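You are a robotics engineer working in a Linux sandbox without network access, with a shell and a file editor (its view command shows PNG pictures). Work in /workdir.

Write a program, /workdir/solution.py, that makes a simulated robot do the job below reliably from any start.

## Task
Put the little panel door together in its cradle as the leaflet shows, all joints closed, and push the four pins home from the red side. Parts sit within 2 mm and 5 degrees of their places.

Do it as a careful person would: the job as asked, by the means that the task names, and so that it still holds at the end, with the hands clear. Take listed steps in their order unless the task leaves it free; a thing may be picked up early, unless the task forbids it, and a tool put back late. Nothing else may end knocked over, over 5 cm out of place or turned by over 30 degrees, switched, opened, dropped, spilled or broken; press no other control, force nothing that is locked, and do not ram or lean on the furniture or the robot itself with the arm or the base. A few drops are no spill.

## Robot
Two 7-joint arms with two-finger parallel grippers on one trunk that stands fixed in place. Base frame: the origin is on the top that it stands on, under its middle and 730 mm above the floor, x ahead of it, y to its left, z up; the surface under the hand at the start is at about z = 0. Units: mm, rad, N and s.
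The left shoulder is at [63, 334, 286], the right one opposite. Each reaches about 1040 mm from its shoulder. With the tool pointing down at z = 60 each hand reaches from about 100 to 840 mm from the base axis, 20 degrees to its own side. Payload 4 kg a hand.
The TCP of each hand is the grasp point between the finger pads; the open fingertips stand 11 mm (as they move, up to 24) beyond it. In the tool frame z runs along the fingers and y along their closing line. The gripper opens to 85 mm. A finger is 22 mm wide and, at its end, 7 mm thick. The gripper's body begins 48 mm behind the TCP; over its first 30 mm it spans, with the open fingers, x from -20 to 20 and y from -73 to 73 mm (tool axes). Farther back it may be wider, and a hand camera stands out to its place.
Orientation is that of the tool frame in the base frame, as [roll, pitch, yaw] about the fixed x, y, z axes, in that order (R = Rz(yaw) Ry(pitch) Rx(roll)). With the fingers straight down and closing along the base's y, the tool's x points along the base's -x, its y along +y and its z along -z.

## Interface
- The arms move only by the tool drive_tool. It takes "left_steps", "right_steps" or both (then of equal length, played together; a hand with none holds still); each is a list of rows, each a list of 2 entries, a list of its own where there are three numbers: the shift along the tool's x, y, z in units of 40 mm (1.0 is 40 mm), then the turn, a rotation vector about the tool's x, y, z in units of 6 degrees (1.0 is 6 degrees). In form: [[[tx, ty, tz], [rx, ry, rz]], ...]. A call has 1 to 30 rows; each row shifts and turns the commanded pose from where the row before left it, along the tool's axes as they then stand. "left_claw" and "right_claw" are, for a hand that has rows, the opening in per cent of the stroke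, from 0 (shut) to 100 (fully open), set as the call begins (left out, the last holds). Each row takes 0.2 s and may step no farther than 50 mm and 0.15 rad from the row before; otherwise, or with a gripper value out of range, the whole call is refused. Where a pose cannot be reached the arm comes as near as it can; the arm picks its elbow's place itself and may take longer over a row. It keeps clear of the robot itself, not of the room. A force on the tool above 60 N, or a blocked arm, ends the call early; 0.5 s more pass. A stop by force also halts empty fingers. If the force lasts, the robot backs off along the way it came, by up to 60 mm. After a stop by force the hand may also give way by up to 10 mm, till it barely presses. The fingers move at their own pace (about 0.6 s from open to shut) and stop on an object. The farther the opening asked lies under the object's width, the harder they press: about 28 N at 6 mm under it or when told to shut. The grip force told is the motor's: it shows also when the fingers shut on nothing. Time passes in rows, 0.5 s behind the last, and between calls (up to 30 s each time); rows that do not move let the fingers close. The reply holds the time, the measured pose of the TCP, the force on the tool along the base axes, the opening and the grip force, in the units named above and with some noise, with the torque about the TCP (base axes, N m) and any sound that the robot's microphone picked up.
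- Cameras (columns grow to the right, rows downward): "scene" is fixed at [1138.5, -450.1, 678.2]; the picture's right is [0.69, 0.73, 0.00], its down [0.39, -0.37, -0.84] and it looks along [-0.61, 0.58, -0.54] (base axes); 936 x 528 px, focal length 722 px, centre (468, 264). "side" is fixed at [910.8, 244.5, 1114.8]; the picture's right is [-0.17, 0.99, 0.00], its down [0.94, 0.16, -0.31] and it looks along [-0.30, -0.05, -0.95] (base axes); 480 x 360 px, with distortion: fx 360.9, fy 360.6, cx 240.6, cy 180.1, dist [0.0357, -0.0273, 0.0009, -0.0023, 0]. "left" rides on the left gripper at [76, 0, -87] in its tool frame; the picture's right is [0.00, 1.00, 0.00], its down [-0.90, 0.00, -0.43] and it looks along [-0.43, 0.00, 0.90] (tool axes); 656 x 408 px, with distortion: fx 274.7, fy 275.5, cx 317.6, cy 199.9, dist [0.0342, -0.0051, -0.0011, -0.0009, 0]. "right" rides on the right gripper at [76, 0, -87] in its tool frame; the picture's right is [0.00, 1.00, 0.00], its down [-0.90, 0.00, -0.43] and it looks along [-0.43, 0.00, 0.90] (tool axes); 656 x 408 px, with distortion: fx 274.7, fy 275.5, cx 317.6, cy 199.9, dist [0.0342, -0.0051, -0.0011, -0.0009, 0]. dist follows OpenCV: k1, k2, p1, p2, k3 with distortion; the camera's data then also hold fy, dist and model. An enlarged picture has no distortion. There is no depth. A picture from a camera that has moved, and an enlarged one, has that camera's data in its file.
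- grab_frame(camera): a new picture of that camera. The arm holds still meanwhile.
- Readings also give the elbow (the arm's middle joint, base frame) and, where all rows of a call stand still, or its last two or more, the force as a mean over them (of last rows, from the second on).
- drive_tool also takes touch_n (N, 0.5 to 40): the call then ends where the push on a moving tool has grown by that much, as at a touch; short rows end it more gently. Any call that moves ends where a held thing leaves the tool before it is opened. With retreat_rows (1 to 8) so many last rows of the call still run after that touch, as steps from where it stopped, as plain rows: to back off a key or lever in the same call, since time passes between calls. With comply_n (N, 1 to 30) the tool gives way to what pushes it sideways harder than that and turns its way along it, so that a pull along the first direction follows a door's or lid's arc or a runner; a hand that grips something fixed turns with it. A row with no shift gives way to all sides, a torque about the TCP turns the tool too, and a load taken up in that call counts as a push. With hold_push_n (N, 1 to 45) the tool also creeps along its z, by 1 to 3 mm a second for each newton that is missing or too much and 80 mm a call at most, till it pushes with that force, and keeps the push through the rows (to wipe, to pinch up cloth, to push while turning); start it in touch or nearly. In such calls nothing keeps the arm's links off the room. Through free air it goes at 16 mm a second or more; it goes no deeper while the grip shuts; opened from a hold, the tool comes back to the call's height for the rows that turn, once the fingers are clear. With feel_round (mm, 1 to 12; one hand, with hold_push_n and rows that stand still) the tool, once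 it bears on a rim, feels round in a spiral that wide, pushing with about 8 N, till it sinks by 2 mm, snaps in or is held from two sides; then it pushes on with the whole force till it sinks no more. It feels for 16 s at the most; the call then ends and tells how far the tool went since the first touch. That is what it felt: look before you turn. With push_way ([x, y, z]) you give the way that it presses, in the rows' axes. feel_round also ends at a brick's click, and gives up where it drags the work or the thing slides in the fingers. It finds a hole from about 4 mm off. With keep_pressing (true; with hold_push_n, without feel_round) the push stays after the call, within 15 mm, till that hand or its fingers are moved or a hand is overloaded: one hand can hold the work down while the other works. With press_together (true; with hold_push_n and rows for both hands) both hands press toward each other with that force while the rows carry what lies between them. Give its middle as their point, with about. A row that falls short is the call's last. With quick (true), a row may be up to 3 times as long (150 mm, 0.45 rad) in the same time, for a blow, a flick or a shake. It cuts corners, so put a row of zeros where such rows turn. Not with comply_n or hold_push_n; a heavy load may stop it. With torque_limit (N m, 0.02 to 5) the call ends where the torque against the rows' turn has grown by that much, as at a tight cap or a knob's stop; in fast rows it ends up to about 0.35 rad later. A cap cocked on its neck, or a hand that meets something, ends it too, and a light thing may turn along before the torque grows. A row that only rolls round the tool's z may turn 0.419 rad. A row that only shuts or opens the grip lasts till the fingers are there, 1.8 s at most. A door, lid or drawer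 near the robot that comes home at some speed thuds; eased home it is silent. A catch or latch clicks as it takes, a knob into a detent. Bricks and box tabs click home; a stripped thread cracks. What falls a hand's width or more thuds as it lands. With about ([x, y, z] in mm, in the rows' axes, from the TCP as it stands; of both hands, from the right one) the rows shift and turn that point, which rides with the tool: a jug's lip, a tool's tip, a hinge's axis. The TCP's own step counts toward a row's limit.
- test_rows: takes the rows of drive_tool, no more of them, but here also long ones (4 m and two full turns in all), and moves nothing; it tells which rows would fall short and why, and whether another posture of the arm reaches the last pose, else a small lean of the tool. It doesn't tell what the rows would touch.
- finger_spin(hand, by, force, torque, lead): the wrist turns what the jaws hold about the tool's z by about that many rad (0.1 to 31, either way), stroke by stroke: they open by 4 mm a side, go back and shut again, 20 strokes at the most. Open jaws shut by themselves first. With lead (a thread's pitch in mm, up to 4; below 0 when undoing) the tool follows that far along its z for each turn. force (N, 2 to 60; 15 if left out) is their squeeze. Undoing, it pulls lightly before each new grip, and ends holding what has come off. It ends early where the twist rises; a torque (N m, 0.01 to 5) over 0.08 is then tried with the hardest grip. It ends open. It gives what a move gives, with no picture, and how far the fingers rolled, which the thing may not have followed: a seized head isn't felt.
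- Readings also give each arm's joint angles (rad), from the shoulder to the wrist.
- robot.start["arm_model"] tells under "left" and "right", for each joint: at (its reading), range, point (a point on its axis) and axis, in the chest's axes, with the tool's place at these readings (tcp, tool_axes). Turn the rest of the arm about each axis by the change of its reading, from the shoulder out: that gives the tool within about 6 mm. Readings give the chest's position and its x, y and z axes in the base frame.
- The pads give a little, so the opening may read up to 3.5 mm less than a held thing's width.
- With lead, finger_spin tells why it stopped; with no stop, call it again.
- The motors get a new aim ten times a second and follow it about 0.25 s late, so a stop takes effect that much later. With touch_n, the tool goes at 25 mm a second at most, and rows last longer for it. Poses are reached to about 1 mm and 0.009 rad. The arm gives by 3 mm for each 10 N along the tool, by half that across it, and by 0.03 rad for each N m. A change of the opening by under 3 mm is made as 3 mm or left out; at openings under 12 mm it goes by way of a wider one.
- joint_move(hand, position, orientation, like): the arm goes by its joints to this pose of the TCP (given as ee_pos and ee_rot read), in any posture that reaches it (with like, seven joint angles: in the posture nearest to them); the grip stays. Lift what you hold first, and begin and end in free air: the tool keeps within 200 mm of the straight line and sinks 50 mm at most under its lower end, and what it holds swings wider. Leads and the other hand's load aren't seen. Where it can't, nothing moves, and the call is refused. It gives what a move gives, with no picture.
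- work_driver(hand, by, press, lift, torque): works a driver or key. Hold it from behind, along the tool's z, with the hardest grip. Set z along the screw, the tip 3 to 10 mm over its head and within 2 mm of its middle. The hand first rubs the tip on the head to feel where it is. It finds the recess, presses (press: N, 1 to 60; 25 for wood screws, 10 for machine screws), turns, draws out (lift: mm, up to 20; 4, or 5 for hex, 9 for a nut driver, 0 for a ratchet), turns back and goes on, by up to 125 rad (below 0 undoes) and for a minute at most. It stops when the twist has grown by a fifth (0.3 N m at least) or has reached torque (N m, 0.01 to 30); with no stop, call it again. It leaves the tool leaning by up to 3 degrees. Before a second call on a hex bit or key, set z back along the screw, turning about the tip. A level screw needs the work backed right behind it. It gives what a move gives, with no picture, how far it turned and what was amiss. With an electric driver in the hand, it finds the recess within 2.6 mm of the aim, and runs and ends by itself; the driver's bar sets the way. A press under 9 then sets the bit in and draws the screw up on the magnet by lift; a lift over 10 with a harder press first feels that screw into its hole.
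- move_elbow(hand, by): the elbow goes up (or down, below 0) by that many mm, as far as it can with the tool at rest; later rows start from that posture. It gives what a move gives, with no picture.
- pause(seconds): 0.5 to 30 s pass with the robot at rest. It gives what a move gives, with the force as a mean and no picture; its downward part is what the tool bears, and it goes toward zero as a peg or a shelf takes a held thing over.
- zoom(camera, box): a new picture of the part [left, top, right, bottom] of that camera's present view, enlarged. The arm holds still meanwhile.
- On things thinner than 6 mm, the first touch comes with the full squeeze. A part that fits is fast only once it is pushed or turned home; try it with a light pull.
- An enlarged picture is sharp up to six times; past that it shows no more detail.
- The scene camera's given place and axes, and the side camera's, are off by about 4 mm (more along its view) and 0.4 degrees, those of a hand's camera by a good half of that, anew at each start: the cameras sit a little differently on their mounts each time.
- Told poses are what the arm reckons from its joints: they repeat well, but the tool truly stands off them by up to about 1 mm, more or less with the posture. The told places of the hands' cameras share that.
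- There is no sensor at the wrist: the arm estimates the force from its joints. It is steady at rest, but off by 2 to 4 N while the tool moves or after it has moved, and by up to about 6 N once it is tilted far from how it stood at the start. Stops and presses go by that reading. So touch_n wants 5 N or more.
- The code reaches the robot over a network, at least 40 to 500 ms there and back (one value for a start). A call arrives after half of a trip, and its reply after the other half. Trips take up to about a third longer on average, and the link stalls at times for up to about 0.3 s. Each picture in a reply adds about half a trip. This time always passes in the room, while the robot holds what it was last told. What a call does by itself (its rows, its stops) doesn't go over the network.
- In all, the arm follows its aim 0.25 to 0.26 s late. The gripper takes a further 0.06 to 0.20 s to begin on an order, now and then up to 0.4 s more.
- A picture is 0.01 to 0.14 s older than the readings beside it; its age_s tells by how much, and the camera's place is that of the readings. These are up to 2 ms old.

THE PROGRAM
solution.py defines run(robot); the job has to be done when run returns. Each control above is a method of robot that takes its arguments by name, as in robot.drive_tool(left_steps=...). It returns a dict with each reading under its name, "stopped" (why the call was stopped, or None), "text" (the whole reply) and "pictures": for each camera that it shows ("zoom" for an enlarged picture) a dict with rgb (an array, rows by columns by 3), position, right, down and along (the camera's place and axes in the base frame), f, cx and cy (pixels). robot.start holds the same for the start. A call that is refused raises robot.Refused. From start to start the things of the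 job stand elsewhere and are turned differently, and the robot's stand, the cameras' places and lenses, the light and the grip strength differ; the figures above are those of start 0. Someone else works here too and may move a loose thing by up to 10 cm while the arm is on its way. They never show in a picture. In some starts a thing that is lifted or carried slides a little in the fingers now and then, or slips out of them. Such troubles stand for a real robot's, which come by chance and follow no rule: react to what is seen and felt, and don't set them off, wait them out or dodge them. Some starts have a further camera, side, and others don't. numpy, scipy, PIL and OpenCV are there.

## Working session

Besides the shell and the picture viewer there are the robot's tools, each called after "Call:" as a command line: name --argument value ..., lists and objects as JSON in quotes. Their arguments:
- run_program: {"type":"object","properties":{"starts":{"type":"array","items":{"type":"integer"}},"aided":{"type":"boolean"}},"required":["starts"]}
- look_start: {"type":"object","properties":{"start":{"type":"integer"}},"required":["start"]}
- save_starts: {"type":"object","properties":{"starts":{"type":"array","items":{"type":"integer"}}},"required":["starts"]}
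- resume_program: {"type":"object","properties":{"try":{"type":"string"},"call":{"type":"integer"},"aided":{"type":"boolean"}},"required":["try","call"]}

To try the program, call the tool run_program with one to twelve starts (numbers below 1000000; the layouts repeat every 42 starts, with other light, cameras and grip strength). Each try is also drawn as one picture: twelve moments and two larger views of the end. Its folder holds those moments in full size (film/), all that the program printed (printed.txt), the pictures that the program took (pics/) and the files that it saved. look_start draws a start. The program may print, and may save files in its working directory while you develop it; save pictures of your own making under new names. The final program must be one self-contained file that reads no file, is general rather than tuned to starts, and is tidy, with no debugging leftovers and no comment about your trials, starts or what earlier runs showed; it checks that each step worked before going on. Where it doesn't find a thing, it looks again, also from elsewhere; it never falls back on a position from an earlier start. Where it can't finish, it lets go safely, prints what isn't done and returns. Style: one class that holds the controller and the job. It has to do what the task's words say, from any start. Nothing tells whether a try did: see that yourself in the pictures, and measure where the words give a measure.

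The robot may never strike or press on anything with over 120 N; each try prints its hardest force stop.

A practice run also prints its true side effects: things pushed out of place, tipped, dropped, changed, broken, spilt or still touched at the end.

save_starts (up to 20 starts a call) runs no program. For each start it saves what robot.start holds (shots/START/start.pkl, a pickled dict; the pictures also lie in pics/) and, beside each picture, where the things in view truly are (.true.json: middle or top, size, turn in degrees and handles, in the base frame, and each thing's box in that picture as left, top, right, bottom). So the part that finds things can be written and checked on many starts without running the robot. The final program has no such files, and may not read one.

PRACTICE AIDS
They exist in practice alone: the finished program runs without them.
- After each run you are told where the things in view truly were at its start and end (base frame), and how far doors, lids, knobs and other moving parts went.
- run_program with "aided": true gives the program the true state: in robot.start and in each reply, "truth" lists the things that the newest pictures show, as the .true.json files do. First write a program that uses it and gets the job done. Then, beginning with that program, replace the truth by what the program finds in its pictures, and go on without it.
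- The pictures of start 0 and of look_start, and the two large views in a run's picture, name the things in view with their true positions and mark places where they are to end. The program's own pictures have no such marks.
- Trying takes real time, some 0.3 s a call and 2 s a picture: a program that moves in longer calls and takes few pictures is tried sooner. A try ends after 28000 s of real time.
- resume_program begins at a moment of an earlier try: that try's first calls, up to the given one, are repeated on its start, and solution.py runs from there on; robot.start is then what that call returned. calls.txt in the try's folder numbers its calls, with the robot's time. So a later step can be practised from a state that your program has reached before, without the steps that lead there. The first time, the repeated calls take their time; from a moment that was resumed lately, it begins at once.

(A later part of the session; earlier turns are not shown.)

```bash
cd /workdir && cat dev/c_vision.py dev/d_find.py
```

```text
# ---------------------------------------------------------------- pictures

DOUBTFUL = 0.45    # with a smaller share of its outline on edges in the pictures, a thing is not there


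def camera_pose(picture):
    axes = np.array([picture["right"], picture["down"], picture["along"]]).T
    return pose(Rotation.from_matrix(axes).as_matrix(), picture["position"])


def view_of(picture, mount_fix, fingers):
    told = camera_pose(picture)
    return Record(rgb=picture["rgb"], told=told, T=told @ mount_fix, fingers=grown(fingers, 2),
                  f=picture["f"], centre=np.array([picture["cx"], picture["cy"]]) - 0.5, cache={})


def cached(work):
    """Keeps what is worked out from a view's pixels with that view."""
    def once(view, *args):
        if (work, args) not in view.cache:
            view.cache[work, args] = work(view, *args)
        return view.cache[work, args]
    return once


def project(view, points):
    p = apply(inverse(view.T), points)
    depth = np.maximum(p[..., 2], 1.0)
    return view.f * p[..., :2] / depth[..., None] + view.centre, depth


def rays(view, uv):
    return unit(np.concatenate([(uv - view.centre) / view.f, np.ones_like(uv[..., :1])], -1)) @ view.T[:3, :3].T


def in_frame(view, uv, margin=4):
    height, width = view.rgb.shape[:2]
    u, v = uv[..., 0], uv[..., 1]
    return (u > margin) & (v > margin) & (u < width - 1 - margin) & (v < height - 1 - margin)


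def pixels(view, uv):
    """Row and column of the pixels nearest to uv."""
    height, width = view.rgb.shape[:2]
    return np.clip(uv[..., 1] + 0.5, 0, height - 1).astype(int), np.clip(uv[..., 0] + 0.5, 0, width - 1).astype(int)


@cached
def tones(view, blur):
    """Brightness, warmth and yellowness, on a log scale so that shade changes only the first."""
    light = np.log(cv2.GaussianBlur(view.rgb.astype(np.float32), (0, 0), blur) + 10)
    return light @ np.float32([[0.35, 1, -1], [0.5, 0, 2], [0.15, -1, -1]])


def box_planes(boxes):
    normals = np.swapaxes(boxes[:, :3, :3], 1, 2)
    normals = np.concatenate([normals, -normals], 1)
    offsets = -np.einsum("bkc,bc->bk", normals, boxes[:, :3, 3]) - np.tile(boxes[:, 3, :3], 2)
    return np.concatenate([normals, offsets[..., None]], -1)


def blocked(points, eye, planes):
    """Which points have one of the convex pieces between them and the eye."""
    start = planes[..., :3] @ points.T + planes[..., 3:] + 0.05
    rate = (planes[..., :3] @ eye + planes[..., 3] + 0.05)[..., None] - start
    t = -start / np.where(np.abs(rate) < 1e-9, 1e-9, rate)
    enter, leave = np.where(rate < -1e-9, t, 0).max(1), np.where(rate < -1e-9, 1, t).min(1)
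    return (np.minimum(leave, 1) > np.maximum(enter, 0) + 5e-4).any(0)


def in_sight(view, part, local, screens, wanted):
    """The numbers of those wanted points of the part that the view shows."""
    eye, world = view.T[:3, 3], apply(part.T, local)
    keep = np.nonzero(wanted & in_frame(view, project(view, world)[0]))[0]
    keep = keep[~blocked(local[keep], apply(inverse(part.T), eye), part.shape.planes)]
    return keep[~blocked(world[keep], eye, box_planes(np.concatenate([view.fingers, grown(screens, -0.8)])))]


def outline(view, part, screens):
    """The points on the part's edges that the view shows, and how its moves shift them across the edges."""
    form, C = part.shape, view.T
    facing = np.einsum("nkc,nc->nk", form.normals, apply(inverse(part.T), C[:3, 3]) - form.points) > 0
    wanted = facing.any(1)
    if form.smooth:
        wanted &= (facing[:, 0] != facing[:, 1]) | (np.prod(form.normals, axis=1).sum(1) < 0.85)
    keep = in_sight(view, part, form.points, screens, wanted)
    points, along = apply(part.T, form.points[keep]), form.along[keep] @ part.T[:3, :3].T
    uv, depth = project(view, points)
    run = (project(view, points + 0.1 * along)[0] - uv) * 10 * form.span[keep, None]
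    across, length = unit(run)[:, ::-1] * (-1, 1), np.linalg.norm(run, axis=1)
    shift = np.c_[across * view.f, -(across * (uv - view.centre)).sum(1)] / depth[:, None] @ C[:3, :3].T
    return Record(view=view, index=keep, points=points, uv=uv, run=run, across=across, scale=view.f / depth,
                  weight=np.minimum(length / 8, 1.5), shift=shift)


def contrast(line, reach):
    """How strong an edge the picture has at each offset across the outline, up to reach mm off."""
    width = max(reach * np.median(line.scale), 2.5)
    step = max(0.5, width / 20)
    offsets = step * np.arange(-np.ceil(width / step) - 3, np.ceil(width / step) + 4)
    image = tones(line.view, 0.6 * 2 ** max(0, round(np.log2(step * 1.3))))
    grid = (line.uv[:, None, None] + line.across[:, None, None] * offsets[:, None, None]
            + line.run[:, None, None] * np.linspace(-0.4, 0.4, 5)[:, None]).astype(np.float32)
    profile = cv2.remap(image, grid.reshape(len(grid), -1, 2), None, cv2.INTER_LINEAR, borderMode=cv2.BORDER_REPLICATE)
    profile = profile.reshape(len(grid), -1, 5, 3).mean(2)
    return offsets[2:-2], np.linalg.norm((profile[:, 4:] - profile[:, :-4]) * (1, 0.7, 0.7), axis=-1), width


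def peaks_of(strength):
    peak = np.zeros(strength.shape)
    peak[:, 1:-1] = (strength[:, 1:-1] > strength[:, :-2]) & (strength[:, 1:-1] >= strength[:, 2:])
    return peak * strength ** 2 / (strength ** 2 + 0.09 ** 2)


def nearest_edges(line, reach):
    """For each point of the outline the offset of the picture's edge in pixels, and how sure that edge is."""
    offsets, strength, width = contrast(line, reach)
    peaks = peaks_of(strength)
    best = np.clip((peaks * np.exp(-2 * (offsets / width) ** 2)).argmax(1), 1, len(offsets) - 2)
    each = np.arange(len(best))
    before, at, after = (strength[each, best + k] for k in (-1, 0, 1))
    fine = np.clip(0.5 * (before - after) / np.minimum(before - 2 * at + after, -1e-6), -0.5, 0.5)
    return offsets[best] + fine * (offsets[1] - offsets[0]), peaks[each, best], width


def outlines(views, parts, screens):
    """The outlines of parts that move as one, about the middle of the first."""
    lines = [outline(view, part, np.concatenate([screens, boxes_of([p for p in parts if p is not part])]))
             for view, part in product(views, parts)]
    for line in lines:
        line.J = np.c_[line.shift, np.cross(line.points - parts[0].T[:3, 3], line.shift)]
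    return [line for line in lines if len(line.uv) > 2]


def nudge(parts, step):
    middle = pose(p=parts[0].T[:3, 3])
    change = nudged(middle, step) @ inverse(middle)
    for part in parts:
        part.T = change @ part.T


def nudged(T, step):
    return pose(turn(step[3:]) @ T[:3, :3], T[:3, 3] + step[:3])


def step_to(A, B):
    return np.r_[B[:3, 3] - A[:3, 3], turn_of(B[:3, :3] @ A[:3, :3].T)]


def freedom(shift, angle, axes=np.eye(3)):
    """How far a pose may be off, in mm and degrees along the axes: the root of its covariance."""
    return np.kron(np.eye(2), axes) * np.r_[np.ones(3) * shift, np.ones(3) * angle * DEG]


def snap(parts, views, screens, free):
    """Searches the poses that free allows for the one whose outline lies best on the pictures' edges."""
    lines = outlines(views, parts, screens)
    if not lines:
        return
    tables = []
    for line in lines:
        spread = np.linalg.norm(line.J @ free, axis=1) / line.scale
        offsets, strength, _ = contrast(line, 2.5 * np.percentile(spread, 80) + 1)
        tables.append((line, offsets, peaks_of(strength).astype(np.float32)))
    rng, kept = np.random.default_rng(0), np.zeros((1, 6))
    for spread, count in ((1.0, 1500), (0.45, 500), (0.2, 400), (0.1, 300)):
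        tried = np.r_[kept, kept[rng.integers(len(kept), size=count)] + spread * rng.normal(size=(count, 6))]
        score = -0.3 * (tried ** 2).sum(1)
        for line, offsets, peaks in tables:
            blur = 0.8 + 3 * spread
            table = np.minimum(cv2.GaussianBlur(peaks, (25, 1), blur) * blur * 2.5, 1)
            table -= table.mean(1, keepdims=True)
            table[:, [0, -1]] = 0
            at = (tried @ (line.J @ free).T - offsets[0]) / (offsets[1] - offsets[0]) + 0.5
            score += table[np.arange(len(table)), np.clip(at, 0, len(offsets) - 1).astype(int)] @ line.weight
        kept = tried[np.argsort(-score)[:max(4, int(24 * spread))]]
    nudge(parts, free @ kept[0])


def fit(parts, views, screens, free, reaches=(2.5, 1.6, 1.0, 0.7), search=True):
    """Moves the parts as one, as far as free lets them, till their edges lie on those in the pictures.

    Returns the covariance of the pose.
    """
    start, prior = parts[0].T, np.linalg.inv(free @ free.T)
    if search:
        snap(parts, views, screens, free)
    for reach in reaches:
        H, g = prior.copy(), prior @ step_to(parts[0].T, start)
        for line in outlines(views, parts, screens):
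            offset, sure, width = nearest_edges(line, reach)
            weight = line.weight * sure / (1 + (3 * offset / width) ** 2) / (1 + (0.25 * line.scale) ** 2)
            H += line.J.T @ (line.J * weight[:, None])
            g += line.J.T @ (weight * offset)
        nudge(parts, np.linalg.solve(H, g))
    return np.linalg.inv(H)


def calibrate(part, views, screens):
    """Fits a standing thing together with the camera's error on its mount, and returns that error."""
    H = np.diag(np.r_[freedom((5, 5, 0.3), (0.1, 0.1, 3)).diagonal(), freedom(2.5, 0.2).diagonal()] ** -2)
    g = np.zeros(12)
    for view in views:
        seen = thing(part.kind, part.T)
        view.T, R = view.told, view.told[:3, :3]
        fit([seen], [view], screens, freedom((4, 4, 3), (0.3, 0.3, 0.8)))
        spread = fit([seen], [view], screens, freedom(10, 3), search=False) + freedom(0.2, 0.03) ** 2
        lever = np.cross(R.T, (seen.T - view.T)[:3, 3]).T
        J = np.c_[np.eye(6), -np.block([[R, lever], [0 * R, R]])]
        H += J.T @ np.linalg.solve(spread, J)
        g += J.T @ np.linalg.solve(spread, step_to(part.T, seen.T))
    step = np.linalg.solve(H, g)
    part.T = nudged(part.T, step[:6])
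    return nudged(pose(), step[6:])


def edge_support(parts, views, screens, within=0.8):
    """The share of the parts' outline that lies on edges in the pictures, and how much outline shows."""
    found = total = 0.0
    for line in outlines(views, parts, screens):
        offset, sure, _ = nearest_edges(line, within)
        found += line.weight @ (sure * np.exp(-0.5 * (offset / np.maximum(within * line.scale, 0.9)) ** 2))
        total += line.weight.sum()
    return found / max(total, 1e-6), total


def refit(parts, views, screens, freedoms, enough=0.68):
    """Fits the parts with ever more freedom till the pictures bear them out; returns how far they do."""
    best, seen = 0.0, parts
    for free in freedoms:
        tried = [thing(part.kind, part.T) for part in parts]
        fit(tried, views, screens, free)
        share = edge_support(tried, views, screens)[0]
        if share > best + 0.04:
            best, seen = share, tried
        if best > enough:
            break
    for part, other in zip(parts, seen if best > DOUBTFUL else parts):
        part.T = other.T
    return best


# ---------------------------------------------------------------- finding things

@cached
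def colour_maps(view):
    """For each colour, how well each pixel agrees with it, from -1 to 1."""
    light, warm, yellow = np.moveaxis(tones(view, 1.0), -1, 0)
    agree, table = np.zeros((7,) + light.shape, np.float32), np.percentile(warm, 60)
    agree[OAK] = np.minimum((yellow - 0.13) / 0.06, (warm - 0.3) / 0.1)
    agree[OAK] = np.where(view.rgb[..., 1] > 215, np.maximum(agree[OAK], (yellow - 0.02) / 0.06), agree[OAK])
    agree[BEECH] = np.minimum((yellow - 0.02) / 0.08, (warm - 0.2) / 0.15)
    agree[GREY] = (table - 0.2 - warm) / 0.1
    agree[PAPER] = np.minimum((table - 0.08 - warm) / 0.1, (light - np.median(light) + 0.3) / 0.2)
    agree[RED] = np.minimum((-0.2 - yellow) / 0.08, (-0.25 * warm - yellow) / 0.08)
    agree[WALNUT] = np.minimum((0.05 - yellow) / 0.06, (warm - 0.2) / 0.15)
    return np.tanh(agree)


@cached
def edge_maps(view, blur):
    """For each of twelve directions, how much nearer each pixel is to such an edge than those round it."""
    image = tones(view, 0.8) * np.float32([1, 0.7, 0.7])
    gx, gy = cv2.Sobel(image, -1, 1, 0) / 4, cv2.Sobel(image, -1, 0, 1) / 4
    xx, xy, yy = (gx * gx).sum(-1), (gx * gy).sum(-1), (gy * gy).sum(-1)
    angle, strength = 0.5 * np.arctan2(2 * xy, xx - yy), np.sqrt(np.hypot(2 * xy, xx - yy))
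    ridge = cv2.Canny(*(np.int16(1000 * strength * f(angle)) for f in (np.cos, np.sin)), 30, 50, L2gradient=True) > 0
    sure = ridge * strength ** 2 / (strength ** 2 + 0.09 ** 2)
    maps = []
    for k in range(12):
        edges = np.float32(sure * np.exp(-(wrap(2 * angle - k * np.pi / 6) / 0.5) ** 2))
        near = np.minimum(cv2.GaussianBlur(edges, (0, 0), blur) * 2.5 * blur, 1)
        maps.append(np.float16(near - cv2.blur(near, (31, 31))))
    return np.array(maps)


def on_edges(view, uv, run, blur=1.5):
    direction = np.rint(np.arctan2(run[..., 1], run[..., 0]) * 12 / np.pi + 6).astype(int) % 12
    return edge_maps(view, blur)[(direction, *pixels(view, uv))] * in_frame(view, uv)


@cached
def segments(view):
    """The straight edges of a view, as the pixels at their ends, the longest first."""
    image, detector = tones(view, 0.5), cv2.createLineSegmentDetector(quant=1.5)
    found = [detector.detect(np.uint8(np.clip(128 + (image - np.median(image, (0, 1))) @ mix, 0, 255)))[0]
             for mix in ((80, 0, 0), (0, 110, 110))]
    ends = np.concatenate([np.zeros((0, 1, 4))] + [f for f in found if f is not None]).reshape(-1, 2, 2)
    length = np.linalg.norm(ends[:, 1] - ends[:, 0], axis=1)
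    return ends[np.argsort(-length)[:(length > 16).sum()]]


def segments_beside(view, colour, most):
    """The longest straight edges that have this colour on one side."""
    ends = segments(view)
    run = ends[:, 1] - ends[:, 0]
    along = ends[:, :1] + np.linspace(0.1, 0.9, 7)[:, None] * run[:, None]
    side = 3 * unit(run)[:, None, ::-1] * (-1, 1)
    agree = [colour_maps(view)[colour][pixels(view, along + s * side)].mean(1) for s in (-1, 1)]
    return ends[np.maximum(*agree) > -0.05][:most]


def rough_scores(form, poses, views, count=70, blur=1.5):
    """How well the pictures bear out a thing of this shape at each pose, whatever may hide it."""
    rng = np.random.default_rng(0)
    odds = form.span * form.convex
    k = rng.choice(len(odds), min(count, np.count_nonzero(odds)), replace=False, p=odds / odds.sum())
    s = slice(0, count // 2)
    score, poses = np.zeros(len(poses)), poses.astype(np.float32)
    for view, first in product(views, range(0, len(poses), 4000)):
        M = inverse(view.T) @ poses[first:first + 4000]
        eye = inverse(M)[:, :3, 3]

        def pixel(points):
            p = apply(M, points)
            return view.f * p[..., :2] / np.maximum(p[..., 2:], 1) + view.centre

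        def facing(normals, points):
            return eye @ normals.T > (normals * points).sum(1)
< truncated lines 322-336 >
...) > 0.25)
        uv = project(view, apply(part.T, form.spots[keep]))[0]
        agree.append(colour_maps(view)[(form.spot_colours[keep], *pixels(view, uv))])
    return np.concatenate(agree).mean()


def distinct(form, poses, scores, most, gap):
    """The best poses that lie at least gap mm from each better one."""
    poses = poses[np.argsort(-scores)[:3000]]
    tips = form.boxes[:, :3, 3].mean(0) + np.diag(np.abs(form.corners).max(0))
    marks = np.stack([apply(poses @ same, tips) for same in form.same], 1)
    left, chosen = np.arange(len(poses)), []
    while len(left) and len(chosen) < most:
        chosen.append(left[0])
        left = left[np.linalg.norm(marks[left] - marks[left[0], 0], axis=-1).max(-1).min(-1) > gap]
    return poses[chosen]


STANDING = (3, 3, 0.4), (0.1, 0.1, 1.2)
LANDMARK_EDGES = {"cradle": (RED, [((0, -45, 40), X, 130), ((0, -65, 40), X, 130)]),
                  "leaflet": (PAPER, [((0, -96, 1), X, 210), ((0, 55, 263), X, 210)])}
LANDMARK_EDGES["rail board"] = LANDMARK_EDGES["stile board"] = (
    GREY, [((s * 125, 0, 9), Y, 155) for s in (-1, 1)] + [((0, s * 155, 9), X, 125) for s in (-1, 1)])


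def find_standing(kind, views, known):
    """A thing that stands on the table: its best pose with one of its level edges on an edge in a picture."""
    colour, edges = LANDMARK_EDGES[kind]
    poses = [np.zeros((0, 4, 4))]
    for view, (middle, way, half) in product(views, edges):
        look = rays(view, segments_beside(view, colour, 60))
        ends = view.T[:3, 3] + look * (middle[2] - view.T[2, 3]) / np.minimum(look[..., 2:], -1e-3)
        for a, b in ends:
            slack = half - np.linalg.norm(b - a) / 2
            if -10 < slack < 0.7 * half and np.linalg.norm(a) < 1300:
                yaw = np.arctan2(*(b - a)[1::-1]) - np.arctan2(way[1], way[0]) + np.array([[0], [np.pi]])
                R, shift = axis_turn(Z, yaw), np.arange(-slack - 10, slack + 11, 8)[:, None]
                poses.append(pose(R, (a + b) / 2 + shift * unit(b - a) - R @ middle).reshape(-1, 4, 4))
    poses, form, screens = np.concatenate(poses), SHAPES[kind], boxes_of(known)
    best = Record(score=-np.inf)
    poses = distinct(form, poses, rough_scores(form, poses, views, 90, 2.5), 10, 25)
    for T in [*poses, *poses[:3] @ pose(turn(np.pi * Z))]:
        found = thing(kind, T)
        fit([found], views, screens, freedom((8, 8, 0.4), (0.1, 0.1, 2)), (4, 3, 2))
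        share, amount = edge_support([found], views, screens, 2.5)
        found.share, found.amount, found.colour = share, amount, colour_support(found, views, screens)
        found.score = (share - 0.4 + 0.3 * found.colour) * np.sqrt(amount)
        if found.score > best.score and clearance(boxes_of([found]), screens) > -6:
            best = found
    return best


def lines_in_space(views, centre, radius, screens, most):
    """Straight edges of oak things round centre, matched between views, as the points at their ends."""
    looks = [rays(view, segments_beside(view, OAK, 140)) for view in views]
    lines = [np.zeros((0, 2, 3))]
    for (one, a), (other, b) in combinations(zip(views, looks), 2):
        eye, base = one.T[:3, 3], other.T[:3, 3] - one.T[:3, 3]
        normals, own = unit(np.cross(b[:, 0], b[:, 1])), unit(np.cross(a[:, 0], a[:, 1]))
        i, j = np.nonzero(np.abs(own @ normals.T) < np.cos(7 * DEG))
        rate = np.einsum("nkc,nc->nk", a[i], normals[j])
        ends = eye + a[i] * ((normals[j] @ base)[:, None] / np.where(np.abs(rate) < 1e-6, 1e-6, rate))[..., None]
        run = b[j, 1] - b[j, 0]
        at = np.einsum("nkc,nc->nk", unit(ends - eye - base) - b[j, :1], run) / (run ** 2).sum(1)[:, None]
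        overlap = np.minimum(at.max(1), 1) - np.maximum(at.min(1), 0)
        length = np.linalg.norm(ends[:, 1] - ends[:, 0], axis=1)
        lines.append(ends[(overlap > 0.6 * np.minimum(np.ptp(at, axis=1), 1)) & (length > 28) & (length < 285)
                          & (ends[..., 2].min(1) > -4) & (ends[..., 2].max(1) < 260)
                          & (np.linalg.norm(ends.mean(1) - centre, axis=1) < radius)])
    lines = np.concatenate(lines)
    points = lines[:, :1] + np.linspace(0.05, 0.95, 9)[:, None] * (lines[:, 1:] - lines[:, :1])
    taken = inside(box_planes(grown(screens, 2.0)), points.reshape(-1, 3)).reshape(-1, 9).mean(1)
    lines, points = lines[taken < 0.6], points[taken < 0.6]
    length, score = np.linalg.norm(lines[:, 1] - lines[:, 0], axis=1), np.zeros(len(lines))
    for view in views:
        uv = project(view, points)[0]
        score += np.maximum(on_edges(view, uv, uv[:, -1:] - uv[:, :1], 1.0).mean(1), 0) ** 2
    left, chosen = np.argsort(-score * np.minimum(length, 110) ** 0.3), []
    while len(left) and len(chosen) < most:
        a, b = lines[left[0]]
        chosen.append(left[0])
        left = left[np.linalg.norm(np.cross(lines[left] - a, unit(b - a)), axis=-1).max(1) > 3.5]
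    return lines[chosen]


def poses_on_lines(kind, lines, views):
    """Poses of a rail or stile that put one of its long edges on one of the lines."""
    form, half = SHAPES[kind], 135 if kind == "stile" else RAIL_BODY
    lying = pose(frame(X, Y)) if kind == "stile" else pose()
    slack = half - np.linalg.norm(lines[:, 1] - lines[:, 0], axis=1) / 2
    lines, slack = lines[slack > -8], np.maximum(slack[slack > -8], 0) + 3
    way = unit(lines[:, 1] - lines[:, 0])
    rolls = pose(axis_turn(Z, np.arange(24) * 15 * DEG))
    corners = np.concatenate([rolls @ pose(p=(18, side, 0)) @ inverse(lying) for side in (-9, 9)])
    poses = pose(frame(way, Z + 1e-3 * X), lines.mean(1))[:, None] @ corners
    score = rough_scores(form, poses.reshape(-1, 4, 4), views, 40).reshape(len(lines), -1)
    poses = np.take_along_axis(poses, np.argsort(-score)[:, :4, None, None], 1)
    poses = np.concatenate([np.zeros((0, 4, 4, 4))] + [shifted(T, np.arange(-s, s, 4)[:, None, None] * w)
                                                      for T, s, w in zip(poses, slack, way)]).reshape(-1, 4, 4)
    return poses[apply(poses, form.corners)[..., 2].min(1) > -7]


def variants(part):
    """What the part might also be, as far as its outer size tells."""
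    if part.kind == "stile":
        return [thing("stile", part.T @ pose(turn(angle * X))) for angle in (0, np.pi)]
    return [thing("centre rail", part.T)] + [thing("end rail", part.T @ pose(turn(angle * Z))) for angle in (0, np.pi)]


def judge(part, views, screens, within=1.2):
    """Scores a part that has been fitted: the edges that it explains, less those that it lacks."""
    part.share, part.amount = edge_support([part], views, screens, within)
    part.colour = colour_support(part, views, screens)
    part.score = (part.share - 0.42 + 0.25 * min(part.colour - 0.4, 0.1)) * part.amount
    return part.score


def loose(part, shift, reach):
    """The freedom to shift by that much and to turn till the part's far points have moved by reach."""
    size = np.abs(part.shape.corners).max(0)
    return freedom(shift, np.minimum(reach / DEG / np.hypot(size[[1, 2, 0]], size[[2, 0, 1]]), 8), part.T[:3, :3])


def best_variant(part, views, screens):
    """Makes the part the variant that fits best."""
    options = variants(part)
    for option in options:
        fit([option], views, screens, loose(option, 1.5, 1.5), (1.5, 1.0))
        judge(option, views, screens)
    vars(part).update(vars(max(options, key=lambda option: option.score)))


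def tone_step(part, view, screens, inner, outer, normal):
    """How much the inner points of a face differ in tone from the outer ones beside them, and how well that shows.

    inner is (n, 3), outer is (n, k, 3), both in the part's frame.
    """
    points = np.concatenate([inner[:, None], outer], 1)
    flat = points.reshape(-1, 3)
    shown = np.zeros(len(flat), bool)
    shown[in_sight(view, part, flat + 0.3 * normal, screens, ~shown)] = True
    shown = shown.reshape(len(inner), -1).all(1)
    facing = unit(apply(inverse(part.T), view.T[:3, 3]) - inner.mean(0)) @ normal
    if facing < 0.2 or shown.mean() < 0.25:
        return 0.0, 0.0
    uv, depth = project(view, apply(part.T, points[shown].reshape(-1, 3)))
    tone = tones(view, 0.6)[pixels(view, uv)].reshape(shown.sum(), -1, 3)
    step = np.linalg.norm(np.median(tone[:, 1:] - tone[:, :1], axis=0), axis=-1).min()
    return step, np.clip(6 * facing * view.f / depth.mean() - 2, 0, 5) / 5 * min(2 * shown.mean(), 1)


def groove_sign(part, views, screens, face, along):
    """The evidence for a groove in the face with this middle, from points at these offsets along it."""
    inner = face + along + np.linspace(-1.5, 1.5, 3)[np.arange(len(along)) % 3, None] * Y
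    steps = [tone_step(part, view, screens, inner, (face + along)[:, None] + (5.6 * Y, -5.6 * Y), unit(face))
             for view in views]
    return sum(sure * np.clip((step - 0.13) / 0.07, -1, 1) for step, sure in steps)


def hole_sign(part, views, screens):
    """The evidence for holes in a rail's tenons."""
    sign = 0.0
    for view, side, end in product(views, (1, -1), (1, -1)):
        hole = np.array((0, 2.8 * side, 71 * end))
        step, sure = tone_step(part, view, screens, circle(hole, 1.6, Y, 8),
                               circle(hole, 0.5, Y, 8)[:, None] + (7 * X, -7 * X), side * Y)
        sign += 0.5 * sure * np.clip((step - 0.2) / 0.1, -1, 1)
    return sign


def identify(part, views, screens):
    """The variant of a stile or rail that its grooves and holes point to, and by how much it leads."""
    if part.kind == "stile":
        along = np.r_[-100:-18:6, 20:101:6][:, None] * X
        signs = [groove_sign(part, views, screens, s * 18 * Z, along) for s in (1, -1)]
        pattern = [(1, -1), (-1, 1)]
    else:
        signs = [groove_sign(part, views, screens, s * 18 * X, np.r_[-52:53:4][:, None] * Z) for s in (1, -1)]
        signs.append(hole_sign(part, views, screens))
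        pattern = [(1, 1, -1), (1, -1, 1), (-1, 1, 1)]
    odds = np.array(pattern) @ np.tanh(np.array(signs) / 2)
    return variants(part)[odds.argmax()], np.diff(np.sort(odds))[-1]


def find_bars(kind, count, views, known, centre, radius):
    """Up to count rails or stiles, lying any way, that are not among the known things."""
    found, form = [], SHAPES[kind]
    for _ in range(count + 1):
        screens = np.concatenate([ROOM[:1], boxes_of(known + found)])
        poses = poses_on_lines(kind, lines_in_space(views, centre, radius, screens[1:], 70), views)
        poses = poses[clearance(placed(poses, form.boxes), screens, 1) > -7]
        tried = [thing(kind, T) for T in distinct(form, poses, rough_scores(form, poses, views), 16, 12)]
        for part in tried:
            fit([part], views, screens, loose(part, 3, 3), (2, 1.3))
            judge(part, views, screens)
        before = len(found)
        for part in sorted(tried, key=lambda part: -part.score):
            screens = np.concatenate([ROOM[:1], boxes_of(known + found)])
            if len(found) == count or part.share < 0.42 or clearance(boxes_of([part]), screens) < -6:
                continue
            for shift in (5, 2):
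                fit([part], views, screens, loose(part, shift, shift), (2, 1.3))
                best_variant(part, views, screens)
            if (part.share > (0.55 if len(found) == before else 0.68) and part.share + 0.4 * part.colour > 0.72
                    and part.amount > 50 and clearance(boxes_of([part]), screens) > -3.5):
                found.append(part)
        if len(found) in (before, count):
            break
    return found


@cached
def red_spots(view):
    """The middles and areas, in pixels, of the view's red patches."""
    light, warm, yellow = np.moveaxis(tones(view, 1.0), -1, 0)
    red = (warm - yellow) / 2
    mask = np.uint8((yellow < np.median(yellow) - 0.25) & (red > 0.4) & (yellow < -0.4 * red))
    _, _, stats, middles = cv2.connectedComponentsWithStats(cv2.morphologyEx(mask, cv2.MORPH_OPEN, np.ones((3, 3))))
    return middles[1:], stats[1:, cv2.CC_STAT_AREA]


def find_pins(count, views, known):
    """Up to count pins, lying or standing, that are not among the known things."""
    form, heads = SHAPES["pin"], [np.zeros((0, 3))]
    for view, height in product(views, (7.5, 16.5, 38, 47)):
        middles, areas = red_spots(view)
        look = rays(view, middles)
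        far = (height - view.T[2, 3]) / np.minimum(look[:, 2], -1e-3)
        size = areas * (far / view.f) ** 2 * np.abs(look @ view.T[:3, 2]) ** 3
        heads.append((view.T[:3, 3] + look * far[:, None])[(size > 70) & (size < 1100) & (far < 800)])
    heads, found = np.concatenate(heads), []
    fixed = np.concatenate([ROOM[1:], boxes_of(known)])
    heads = heads[~inside(box_planes(grown(fixed, 2)), heads)]
    votes = np.zeros(len(heads))
    for view in views:
        uv = project(view, heads)[0]
        votes += (colour_maps(view)[RED][pixels(view, uv)] + 0.5) * in_frame(view, uv)
    heads = heads[np.argsort(-votes)[:min(60, (votes > 0.5).sum())]]
    yaw = np.arange(24) * 15 * DEG
    turns = np.concatenate([frame(turn(yaw[:, None] * Z) @ (np.cos(tip) * X + np.sin(tip) * Z), Z) for tip in (0, 0.3)]
                           + [[np.eye(3), turn(np.pi * X)]])
    poses = (pose(turns, heads[:, None]) @ pose(p=(0, 0, -12))).reshape(-1, 4, 4)
    for _ in range(count + 2):
        screens = np.concatenate([ROOM[:1], boxes_of(known + found)])
        poses = poses[clearance(placed(poses, form.boxes), screens, 1) > -5]
        if len(found) == count or not len(poses):
            break
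        scores = rough_scores(form, poses, views, 60)
        near = np.linalg.norm(apply(poses, [12 * Z])[:, 0] - apply(poses[scores.argmax()], 12 * Z), axis=1) < 14
        tried = []
        for i in np.nonzero(near)[0][np.argsort(-scores[near])]:
            if len(tried) < 5 and all(poses[i, :3, 2] @ other.T[:3, 2] < 0.9 for other in tried):
                tried.append(thing("pin", poses[i]))
        for part, shift in product(tried, (3, 1.5)):
            fit([part], views, screens, loose(part, shift, shift), (2, 1.3))
            judge(part, views, screens)
        best, poses = max(tried, key=lambda part: part.score), poses[~near]
        if best.share > 0.45 and best.colour > 0.1 and clearance(boxes_of([best]), screens) > -3.5:
            found.append(best)
    return found


def find_panels(board, views, known):
    """The panels in the board's stands that are not among the known things."""
    found, screens = [], boxes_of(known)
    for at in PANEL_STANDS:
        panel = thing("panel", board.T @ pose(p=at) @ PANEL_IN_STAND)
        if clearance(boxes_of([panel]), boxes_of([t for t in known if t.kind == "panel"])) > 0:
            fit([panel], views, screens, freedom(1, (2, 1, 1), panel.T[:3, :3]))
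            judge(panel, views, screens)
            log("panel", panel.share, panel.amount, panel.colour)
            if panel.share > 0.35 and panel.amount > 30:
                found.append(panel)
    return found
```

```bash
cd /workdir && cat dev/d_grasp.py dev/e_motion.py
```

```text
# ---------------------------------------------------------------- grasps and places

def grasps_on(closing, width, along, face, tips, enough, toll=0.0):
    """Grasps that close along an axis on a pair of faces, as rows of (pose, width, cost).

    face and tips give the faces' extent and the fingertips' places, along and across; enough is the
    area of pad on the face that makes a full grip.
    """
    axes = np.array([along, np.cross(closing, along)])
    pad = np.array(list(product(np.arange(0.5, 38), np.arange(-10.5, 11))))
    low, high = np.array([span(face[0]), span(face[1])]).T
    for angle, tip in product(np.arange(24) * 15 * DEG, product(*tips)):
        c, s = np.cos(angle), np.sin(angle)
        touch = tip - pad @ np.array([(c, s), (-s, c)])
        touch = touch[((touch > low) & (touch < high)).all(1)]
        if len(touch) > 0.4 * enough:
            way = (c, s) @ axes
            cost = toll + 4 * max(1 - len(touch) / enough, 0) + abs(touch[:, 0].mean() - (low + high)[0] / 2) / 40
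            for sign in (1, -1):
                yield pose(frame(way, sign * closing), tip @ axes - fingertip(width) * way), width, cost


def grasp_table(kind, *sets):
    """The grasps that leave the palm clear of the part, without those that its symmetry repeats."""
    form, rows, seen = SHAPES[kind], [], set()
    for G, width, cost in (row for rows_of_set in sets for row in rows_of_set):
        key = min(tuple(np.round(S @ G + 1e-3, 1).ravel() + 0.0) for S in form.same[::len(form.same) // 12 * 6 or 1])
        if key not in seen:
            seen.add(key)
            rows.append((G, width, cost))
    G, width, cost = map(np.array, zip(*rows))
    free = clearance(placed(G, HAND_BODY), form.boxes) > 3
    return Record(G=G[free], width=width[free], cost=cost[free])


def rail_grasps(kind):
    places = (-45, -30, -15, 0, 15, 30, 45)
    return grasp_table(kind, grasps_on(X, 36, Z, (RAIL_BODY, 9), (places, (-6, -3, 0, 3, 6)), 270),
                       grasps_on(Y, 18, Z, (RAIL_BODY, 18), (places, (-12, -5, 5, 12)), 400),
                       *(grasps_on(X, 19.7, Z, ((s * 61, s * 80)[::s], 2.8), ((s * 64, s * 73), (-5, 0, 5)), 100, toll=7)
                         for s in (-1, 1)))


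GRASPS = {
    "stile": grasp_table("stile", grasps_on(Y, 18, X, (135, 18), ((-60, -25, 0, 25, 60), (-8, -5, -2, 2, 5, 8)), 400),
                         grasps_on(Y, 18, X, (135, 18), ((-115, -90, 90, 115), (-2, 2)), 400, toll=5),
                         grasps_on(Y, 18, X, (135, 18), ((-25, 0, 25), (-11, 11)), 250, toll=5),
                         grasps_on(Z, 36, X, (135, 9), ((-60, 0, 60), (-6, -2, 2, 6)), 300)),
    "end rail": rail_grasps("end rail"), "centre rail": rail_grasps("centre rail"),
    "panel": grasp_table("panel", grasps_on(Y, 13.8, X, (24.6, 43.6), ((-10, 0, 10), (-28, -18, 0, 18, 28)), 480)),
    "pin": grasp_table("pin", grasps_on(Y, 15, Z, ((PIN_NECK, PIN_END), 1),
                                        ((2, 6, 10, 14, 18), (-10, -5, -3, -1, 1, 3, 5, 10)), 40),
                       grasps_on(Z, 52, X, (2, 2), ((-5, 0, 5), (-5, 0, 5)), 16, toll=6))}


def presses():
    """The tool's poses, in a pin's frame, that set the shut fingers' tip or its edge on the pin's head."""
    G = []
    for angle, sign in product(np.array([0, 30, 45, 60, 75]) * DEG, (1, -1)):
        way = turn(angle * Y) @ -Z
        G.append(pose(frame(way, sign * Y), PIN_END * Z - 11 * (angle > 0) * np.cross(way, Y) - fingertip(0) * way))
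    return Record(G=np.array(G), width=np.zeros(len(G)), cost=np.zeros(len(G)))


PRESSES = presses()
RESTS_ON = {"stile": (Z, -Z, Y), "end rail": (Y, X, -X), "centre rail": (Y, X), "panel": (), "pin": (Y,)}


def slot(name, kind, p, R=None, out=Z, depth=24.0, yields=False):
    """A part's place in the cradle's frame, entered from depth mm away toward out.

    Where something yields to a miss, the force does not tell of one.
    """
    return Record(name=name, kind=kind, T=pose(R, p), out=out, depth=depth, yields=yields, part=None)


def job_steps():
    """The leaflet's steps, each with the places that it fills."""
    sides = ((-1, "first"), (1, "second"))
    return [[slot("bottom stile", "stile", (0, 0, 58))],
            [slot("centre rail", "centre rail", (0, 0, 135))]
            + [slot(f"{name} end rail", "end rail", (s * MORTISE_PITCH, 0, 135), turn(np.pi * (s > 0) * Z))
               for s, name in sides],
            [slot(f"{name} panel", "panel", (s * MORTISE_PITCH / 2, 0, 134.8), depth=126) for s, name in sides],
            [slot("top stile", "stile", (0, 0, 212), turn(np.pi * X), yields=True)],
            *([slot(f"{name} {level} pin", "pin", (s * MORTISE_PITCH, -9 + PIN_NECK, z), frame(-Y, Z), -Y)
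               for s, name in sides] for level, z in (("lower", 64), ("upper", 206)))]


# ---------------------------------------------------------------- the controller and the job

BACK = 100.0    # how far behind a grasp the open hand starts and ends
HOVER = 30.0    # how far short of its way in a carried part arrives
STROKE = 10.0    # how far the door's top may be made to lean
ROOMS = 0.8, -1.5    # the least room round the hand that a plan may leave, and as a last resort
LYING, UPRIGHT, TALLEST = 45.0, 175.0, 265.0    # how high things may stand that have not been found


def other_hand(hand):
    return HANDS[hand == "left"]


class Stuck(Exception):
    """The job cannot go on."""


class DoorJob:
    SWIVELS = np.array([0, 0.25, -0.25, 0.5, -0.5, 0.8, -0.8])

    def __init__(self, robot):
        self.robot = robot
        self.reading = start = robot.start
        chest = pose(np.array(start["chest axes"]).T, start["chest position"])
        self.arms = {hand: arm_from_model(start["arm_model"][hand], chest) for hand in HANDS}
        self.lens = start["pictures"]
        self.mount = {hand: inverse(self.tool(hand)) @ camera_pose(self.lens[hand]) for hand in HANDS}
        self.mount_fix, self.registered = {camera: pose() for camera in self.lens}, False
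        self.held = {hand: None for hand in HANDS}
        self.things, self.cradle, self.boards = [], None, ()
        self.steps, self.doubted, self.reviewed = job_steps(), False, False
        self.failed, self.least_room = {hand: [] for hand in HANDS}, ROOMS[0]
        self.unknown_height = TALLEST
        self.walls = np.array([wall(0 * X, -X, 50)] + [wall(0 * X, unit((-1, s, 0)), 305) for s in (-1, 1)])

    # ------------------------------------------------------------ readings

    def tool(self, hand):
        return pose(Rotation.from_euler("xyz", self.reading[hand + "_ee_rot"]).as_matrix(),
                    self.reading[hand + "_ee_pos"])

    def joints(self, hand):
        return np.array(self.reading[hand + "_joint angles"])

    def opening(self, hand):
        return float(np.clip(self.reading[hand + "_opening"], 0, 85))

    def force(self, hand):
        return np.array(self.reading[hand + "_ft_force"])

    def note(self, reading):
        """Takes in a reply and moves what the hands hold along with them."""
        self.reading = reading
        for hand, hold in self.held.items():
            if hold:
                hold.part.T = trued(self.tool(hand) @ hold.in_tool)
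        return reading

    # ------------------------------------------------------------ moving

    def drive(self, hand, poses, opening=None, start=None, **options):
        """Drives through the poses, one row each; tells whether all rows ran."""
        poses = [self.tool(hand) if start is None else start, *poses]
        steps = [inverse(A) @ B for A, B in zip(poses, poses[1:])]
        rows = [[list(step[:3, 3] / 40), list(turn_of(step[:3, :3]) / (6 * DEG))] for step in steps]
        if opening is not None:
            options[hand + "_claw"] = float(np.clip(opening / 0.85, 0, 100))
        for first in range(0, len(rows), 30):
            if self.note(self.robot.drive_tool(**{hand + "_steps": rows[first:first + 30]}, **options))["stopped"]:
                return False
        return True

    def move(self, hand, T, speed=30.0, **options):
        """Moves straight to T, easing in and out, by at most speed mm a row."""
        start = self.tool(hand)
        distance, angle = apart(start, T)
        rows = int(np.ceil(1.4 * max(distance / speed, angle / (speed * 0.004), 0.5)))
        share = np.arange(1, rows + 1) / rows
        return self.drive(hand, between(start, T, share - np.sin(2 * np.pi * share) * 0.06), **options)

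    def set_opening(self, hand, opening):
        self.drive(hand, [self.tool(hand)], opening)

    def obstacles(self, hand, *leave_out):
        """The boxes of the room and of the known things, but for those left out and what the hand holds."""
        held = [self.held[hand].part] if self.held[hand] else []
        return np.concatenate([ROOM, self.walls, self.screens(*leave_out, *held)])

    def traffic(self, hand):
        """What a travelling hand keeps clear of besides: the other arm, and things that have not been found."""
        other = other_hand(hand)
        return np.concatenate([[box(3000, 3000, (0, self.unknown_height))],
                               grown(placed(self.tool(other), self.load_boxes(other)), 4),
                               grown(link_boxes(self.arms[other], self.joints(other)), 15)])

    def load_boxes(self, hand):
        """The hand with what it holds, in the tool's frame."""
        hold = self.held[hand]
        return np.concatenate([hand_boxes(self.opening(hand))]
                              + ([placed(hold.in_tool, hold.part.shape.boxes)] if hold else []))

    def reach(self, hand, stations, fixed, near=None):
        """For runs of tool poses (n, stations, 4, 4), the best posture at the first and its cost."""
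        arm = self.arms[hand]
        q, room = postures(arm, stations[:, :, None], self.SWIVELS)
        room = np.where(np.abs(q - q[:, :1]).max((1, 3)) < 1.3, room.min(1), -1)
        cost = np.where(room > 0.1, 6 * np.maximum(0.4 - room, 0) + 0.8 * self.SWIVELS ** 2, np.inf)
        if near is not None:
            cost += 0.25 * np.abs(q[:, 0] - near).max(-1)
        i, j = np.nonzero(np.isfinite(cost))
        if len(i):
            gap = clearance(link_boxes(arm, q[i, :, j]), fixed, 40).min(-1)
            cost[i, j] += np.where(gap > 5, (40 - gap) / 40, np.inf)
        best = cost.argmin(1)
        each = np.arange(len(best))
        return q[each, 0, best], cost[each, best]

    def route(self, hand, goal):
        """Postures to pass on a free way to the goal posture, or None."""
        arm, load, groups = self.arms[hand], self.load_boxes(hand), (self.obstacles(hand), self.traffic(hand))
        start, rng = self.joints(hand), np.random.default_rng(0)

        def gaps(q):
            moving = placed(forward(arm, q)[0], load), link_boxes(arm, q)
            return np.stack([clearance(boxes, fixed) for boxes, fixed in product(moving, groups)], -1)

        def free(a, b, margin):
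            q = np.linspace(a, b, 3 + int(np.abs(b - a) @ (45, 45, 35, 35, 25, 25, 8)))
            gap, T = gaps(q), forward(arm, q)[0]
            way = np.r_[0, np.cumsum(np.linalg.norm(np.diff(apply(T, 100 * np.eye(3)), axis=0), axis=-1).max(-1))][:, None]
            wanted = np.minimum(gap[0] + margin / 360 * way, gap[-1] + margin / 360 * (way[-1] - way)) - 2
            return (gap >= np.minimum(wanted, margin)).all()

        def raised(q):
            T = forward(arm, q)[0]
            return ([track(arm, q, shifted(T, rise * Z)) for rise in (30, 70, 160)]
                    + [q - (0, lift, 0, 0, 0, 0, 0) for lift in (0.1, 0.25, 0.55)]
                    + [np.r_[q[0], 0.1, 0, 1.3, 0, 1.6, q[6]]])

        if free(start, goal, 18):
            return [goal]
        nodes = np.array(raised(start) + raised(goal))
        nodes = np.r_[nodes, rng.choice(nodes, 50) + rng.normal(size=(50, 7)) * rng.uniform(0.05, 0.4, (50, 1))]
        inside_limits = ((nodes > arm.limits[:, 0] + 0.05) & (nodes < arm.limits[:, 1] - 0.05)).all(1)
        nodes = np.r_[[start, goal], nodes[inside_limits & (gaps(nodes) > 18).all(1)][:36]]
        for margin in (18, 7):
            lengths, passed = np.abs(nodes[:, None] - nodes).max(-1) + 0.3, set()
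            while (toward := dijkstra(lengths, indices=1, return_predecessors=True)[1])[0] >= 0:
                path = [0]
                while path[-1] != 1:
                    path.append(toward[path[-1]])
                for i, j in set(zip(path, path[1:])) - passed:
                    lengths[i, j] = lengths[j, i] = lengths[i, j] * free(nodes[i], nodes[j], margin)
                    passed.add((i, j))
                if lengths[path[:-1], path[1:]].all():
                    return list(nodes[path[1:]])
        return None

    def swing(self, hand, goal):
        """Turns the joints to the goal posture, in legs that each keep near a straight line."""
        arm, start = self.arms[hand], self.joints(hand)
        T = forward(arm, np.linspace(start, goal, 15))[0]
        way = T[:, :3, 3]
        if (np.linalg.norm(way - np.linspace(way[0], way[-1], 15), axis=1).max() < 130
                and way[:, 2].min() > way[[0, -1], 2].min() - 35):
            try:
                return not self.note(self.robot.joint_move(
                    hand=hand, position=list(way[-1]), like=list(goal),
                    orientation=list(Rotation.from_matrix(T[-1, :3, :3]).as_euler("xyz"))))["stopped"]
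            except self.robot.Refused:
                log("refused", hand, start, goal, way[0], way[-1])
                if np.abs(goal - start).max() < 0.7:
                    rows = 2 + int(np.abs(goal - start) @ (30, 30, 25, 25, 15, 15, 12))
                    arrived = self.drive(hand, forward(arm, np.linspace(start, goal, rows)[1:])[0], start=T[0])
                    return arrived and apart(self.tool(hand), T[-1])[0] < 15
        return self.swing(hand, (start + goal) / 2) and self.swing(hand, goal)

    def travel(self, hand, T, q):
        """Brings the tool to T in about the posture q; tells whether it got there."""
        way = self.route(hand, track(self.arms[hand], q, T))
        return way is not None and all(self.swing(hand, goal) for goal in way)

    def travel_to_any(self, hand, poses, penalty=0.0):
        """Travels to whichever of the poses is free and easiest to reach."""
        fixed = np.concatenate([self.obstacles(hand), self.traffic(hand)])
        q, cost = self.reach(hand, poses[:, None], fixed, self.joints(hand))
        cost += penalty + np.where(clearance(placed(poses, self.load_boxes(hand)), fixed) > 20, 0, np.inf)
        return any(self.travel(hand, poses[i], q[i]) for i in np.argsort(cost)[:4] if np.isfinite(cost[i]))

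    def park(self, hand):
        side = 1 if hand == "left" else -1
        poses = pose(pointing_down(np.arange(12) * 30 * DEG), (400, side * 590, 420))
        return apart(self.tool(hand), poses[0])[0] < 30 or self.travel_to_any(hand, poses)

    # ------------------------------------------------------------ looking

    def zoom(self, camera, T, centre, radius):
        """A picture from the camera, which stands at T, enlarged round the ball that is given."""
        lens, p = self.lens[camera], apply(inverse(T), centre)
        size, depth = np.array(lens["rgb"].shape[1::-1], float), max(p[2], 30)
        half = size / 2 * np.clip(2 * lens["f"] * radius / depth / size[1], 1 / 6, 1)
        middle = np.clip(lens["f"] * p[:2] / depth + (lens["cx"], lens["cy"]), half, size - half)
        return self.robot.zoom(camera=camera, box=list(np.r_[middle - half, middle + half]))["pictures"]["zoom"]

    def shoot(self, hand, centre, radius):
        """A view from the hand's camera as it stands."""
        picture = self.zoom(hand, self.tool(hand) @ self.mount[hand], centre, radius)
        other = other_hand(hand)
        return view_of(picture, self.mount_fix[hand], np.concatenate(
            [placed(self.tool(hand), finger_boxes(self.opening(hand))), placed(self.tool(other), hand_boxes(self.opening(other)))]))

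    def face(self, hand, centre, distance, toward):
        """Takes the camera to about that distance from centre, that way; tells whether it could."""
        poses, penalty = [], []
        for lean, scale in product((1, 0.6), (1, 0.85, 1.2)):
            way = unit(Z + lean * (unit(toward) - Z))
            eye = centre + way * distance * scale
            for pitch, side in ((12, 0), (0, 0), (25, 0), (12, 18), (12, -18)):
                yaw = np.arange(18) * 20 * DEG
                R = frame(-way, pointing_down(yaw)[..., 1]) @ turn((side * DEG, pitch * DEG, 0))
                poses.append(pose(R, eye - R @ self.mount[hand][:3, 3]))
                penalty.append(np.full(18, 3 * (1 - lean) + 3 * abs(scale - 1) + 0.02 * (abs(pitch - 12) + abs(side))))
        return self.travel_to_any(hand, np.concatenate(poses), np.concatenate(penalty))

    def look(self, hand, centre, radius, distance, toward=Z):
        return self.shoot(hand, centre, radius) if self.face(hand, centre, distance, toward) else None
```

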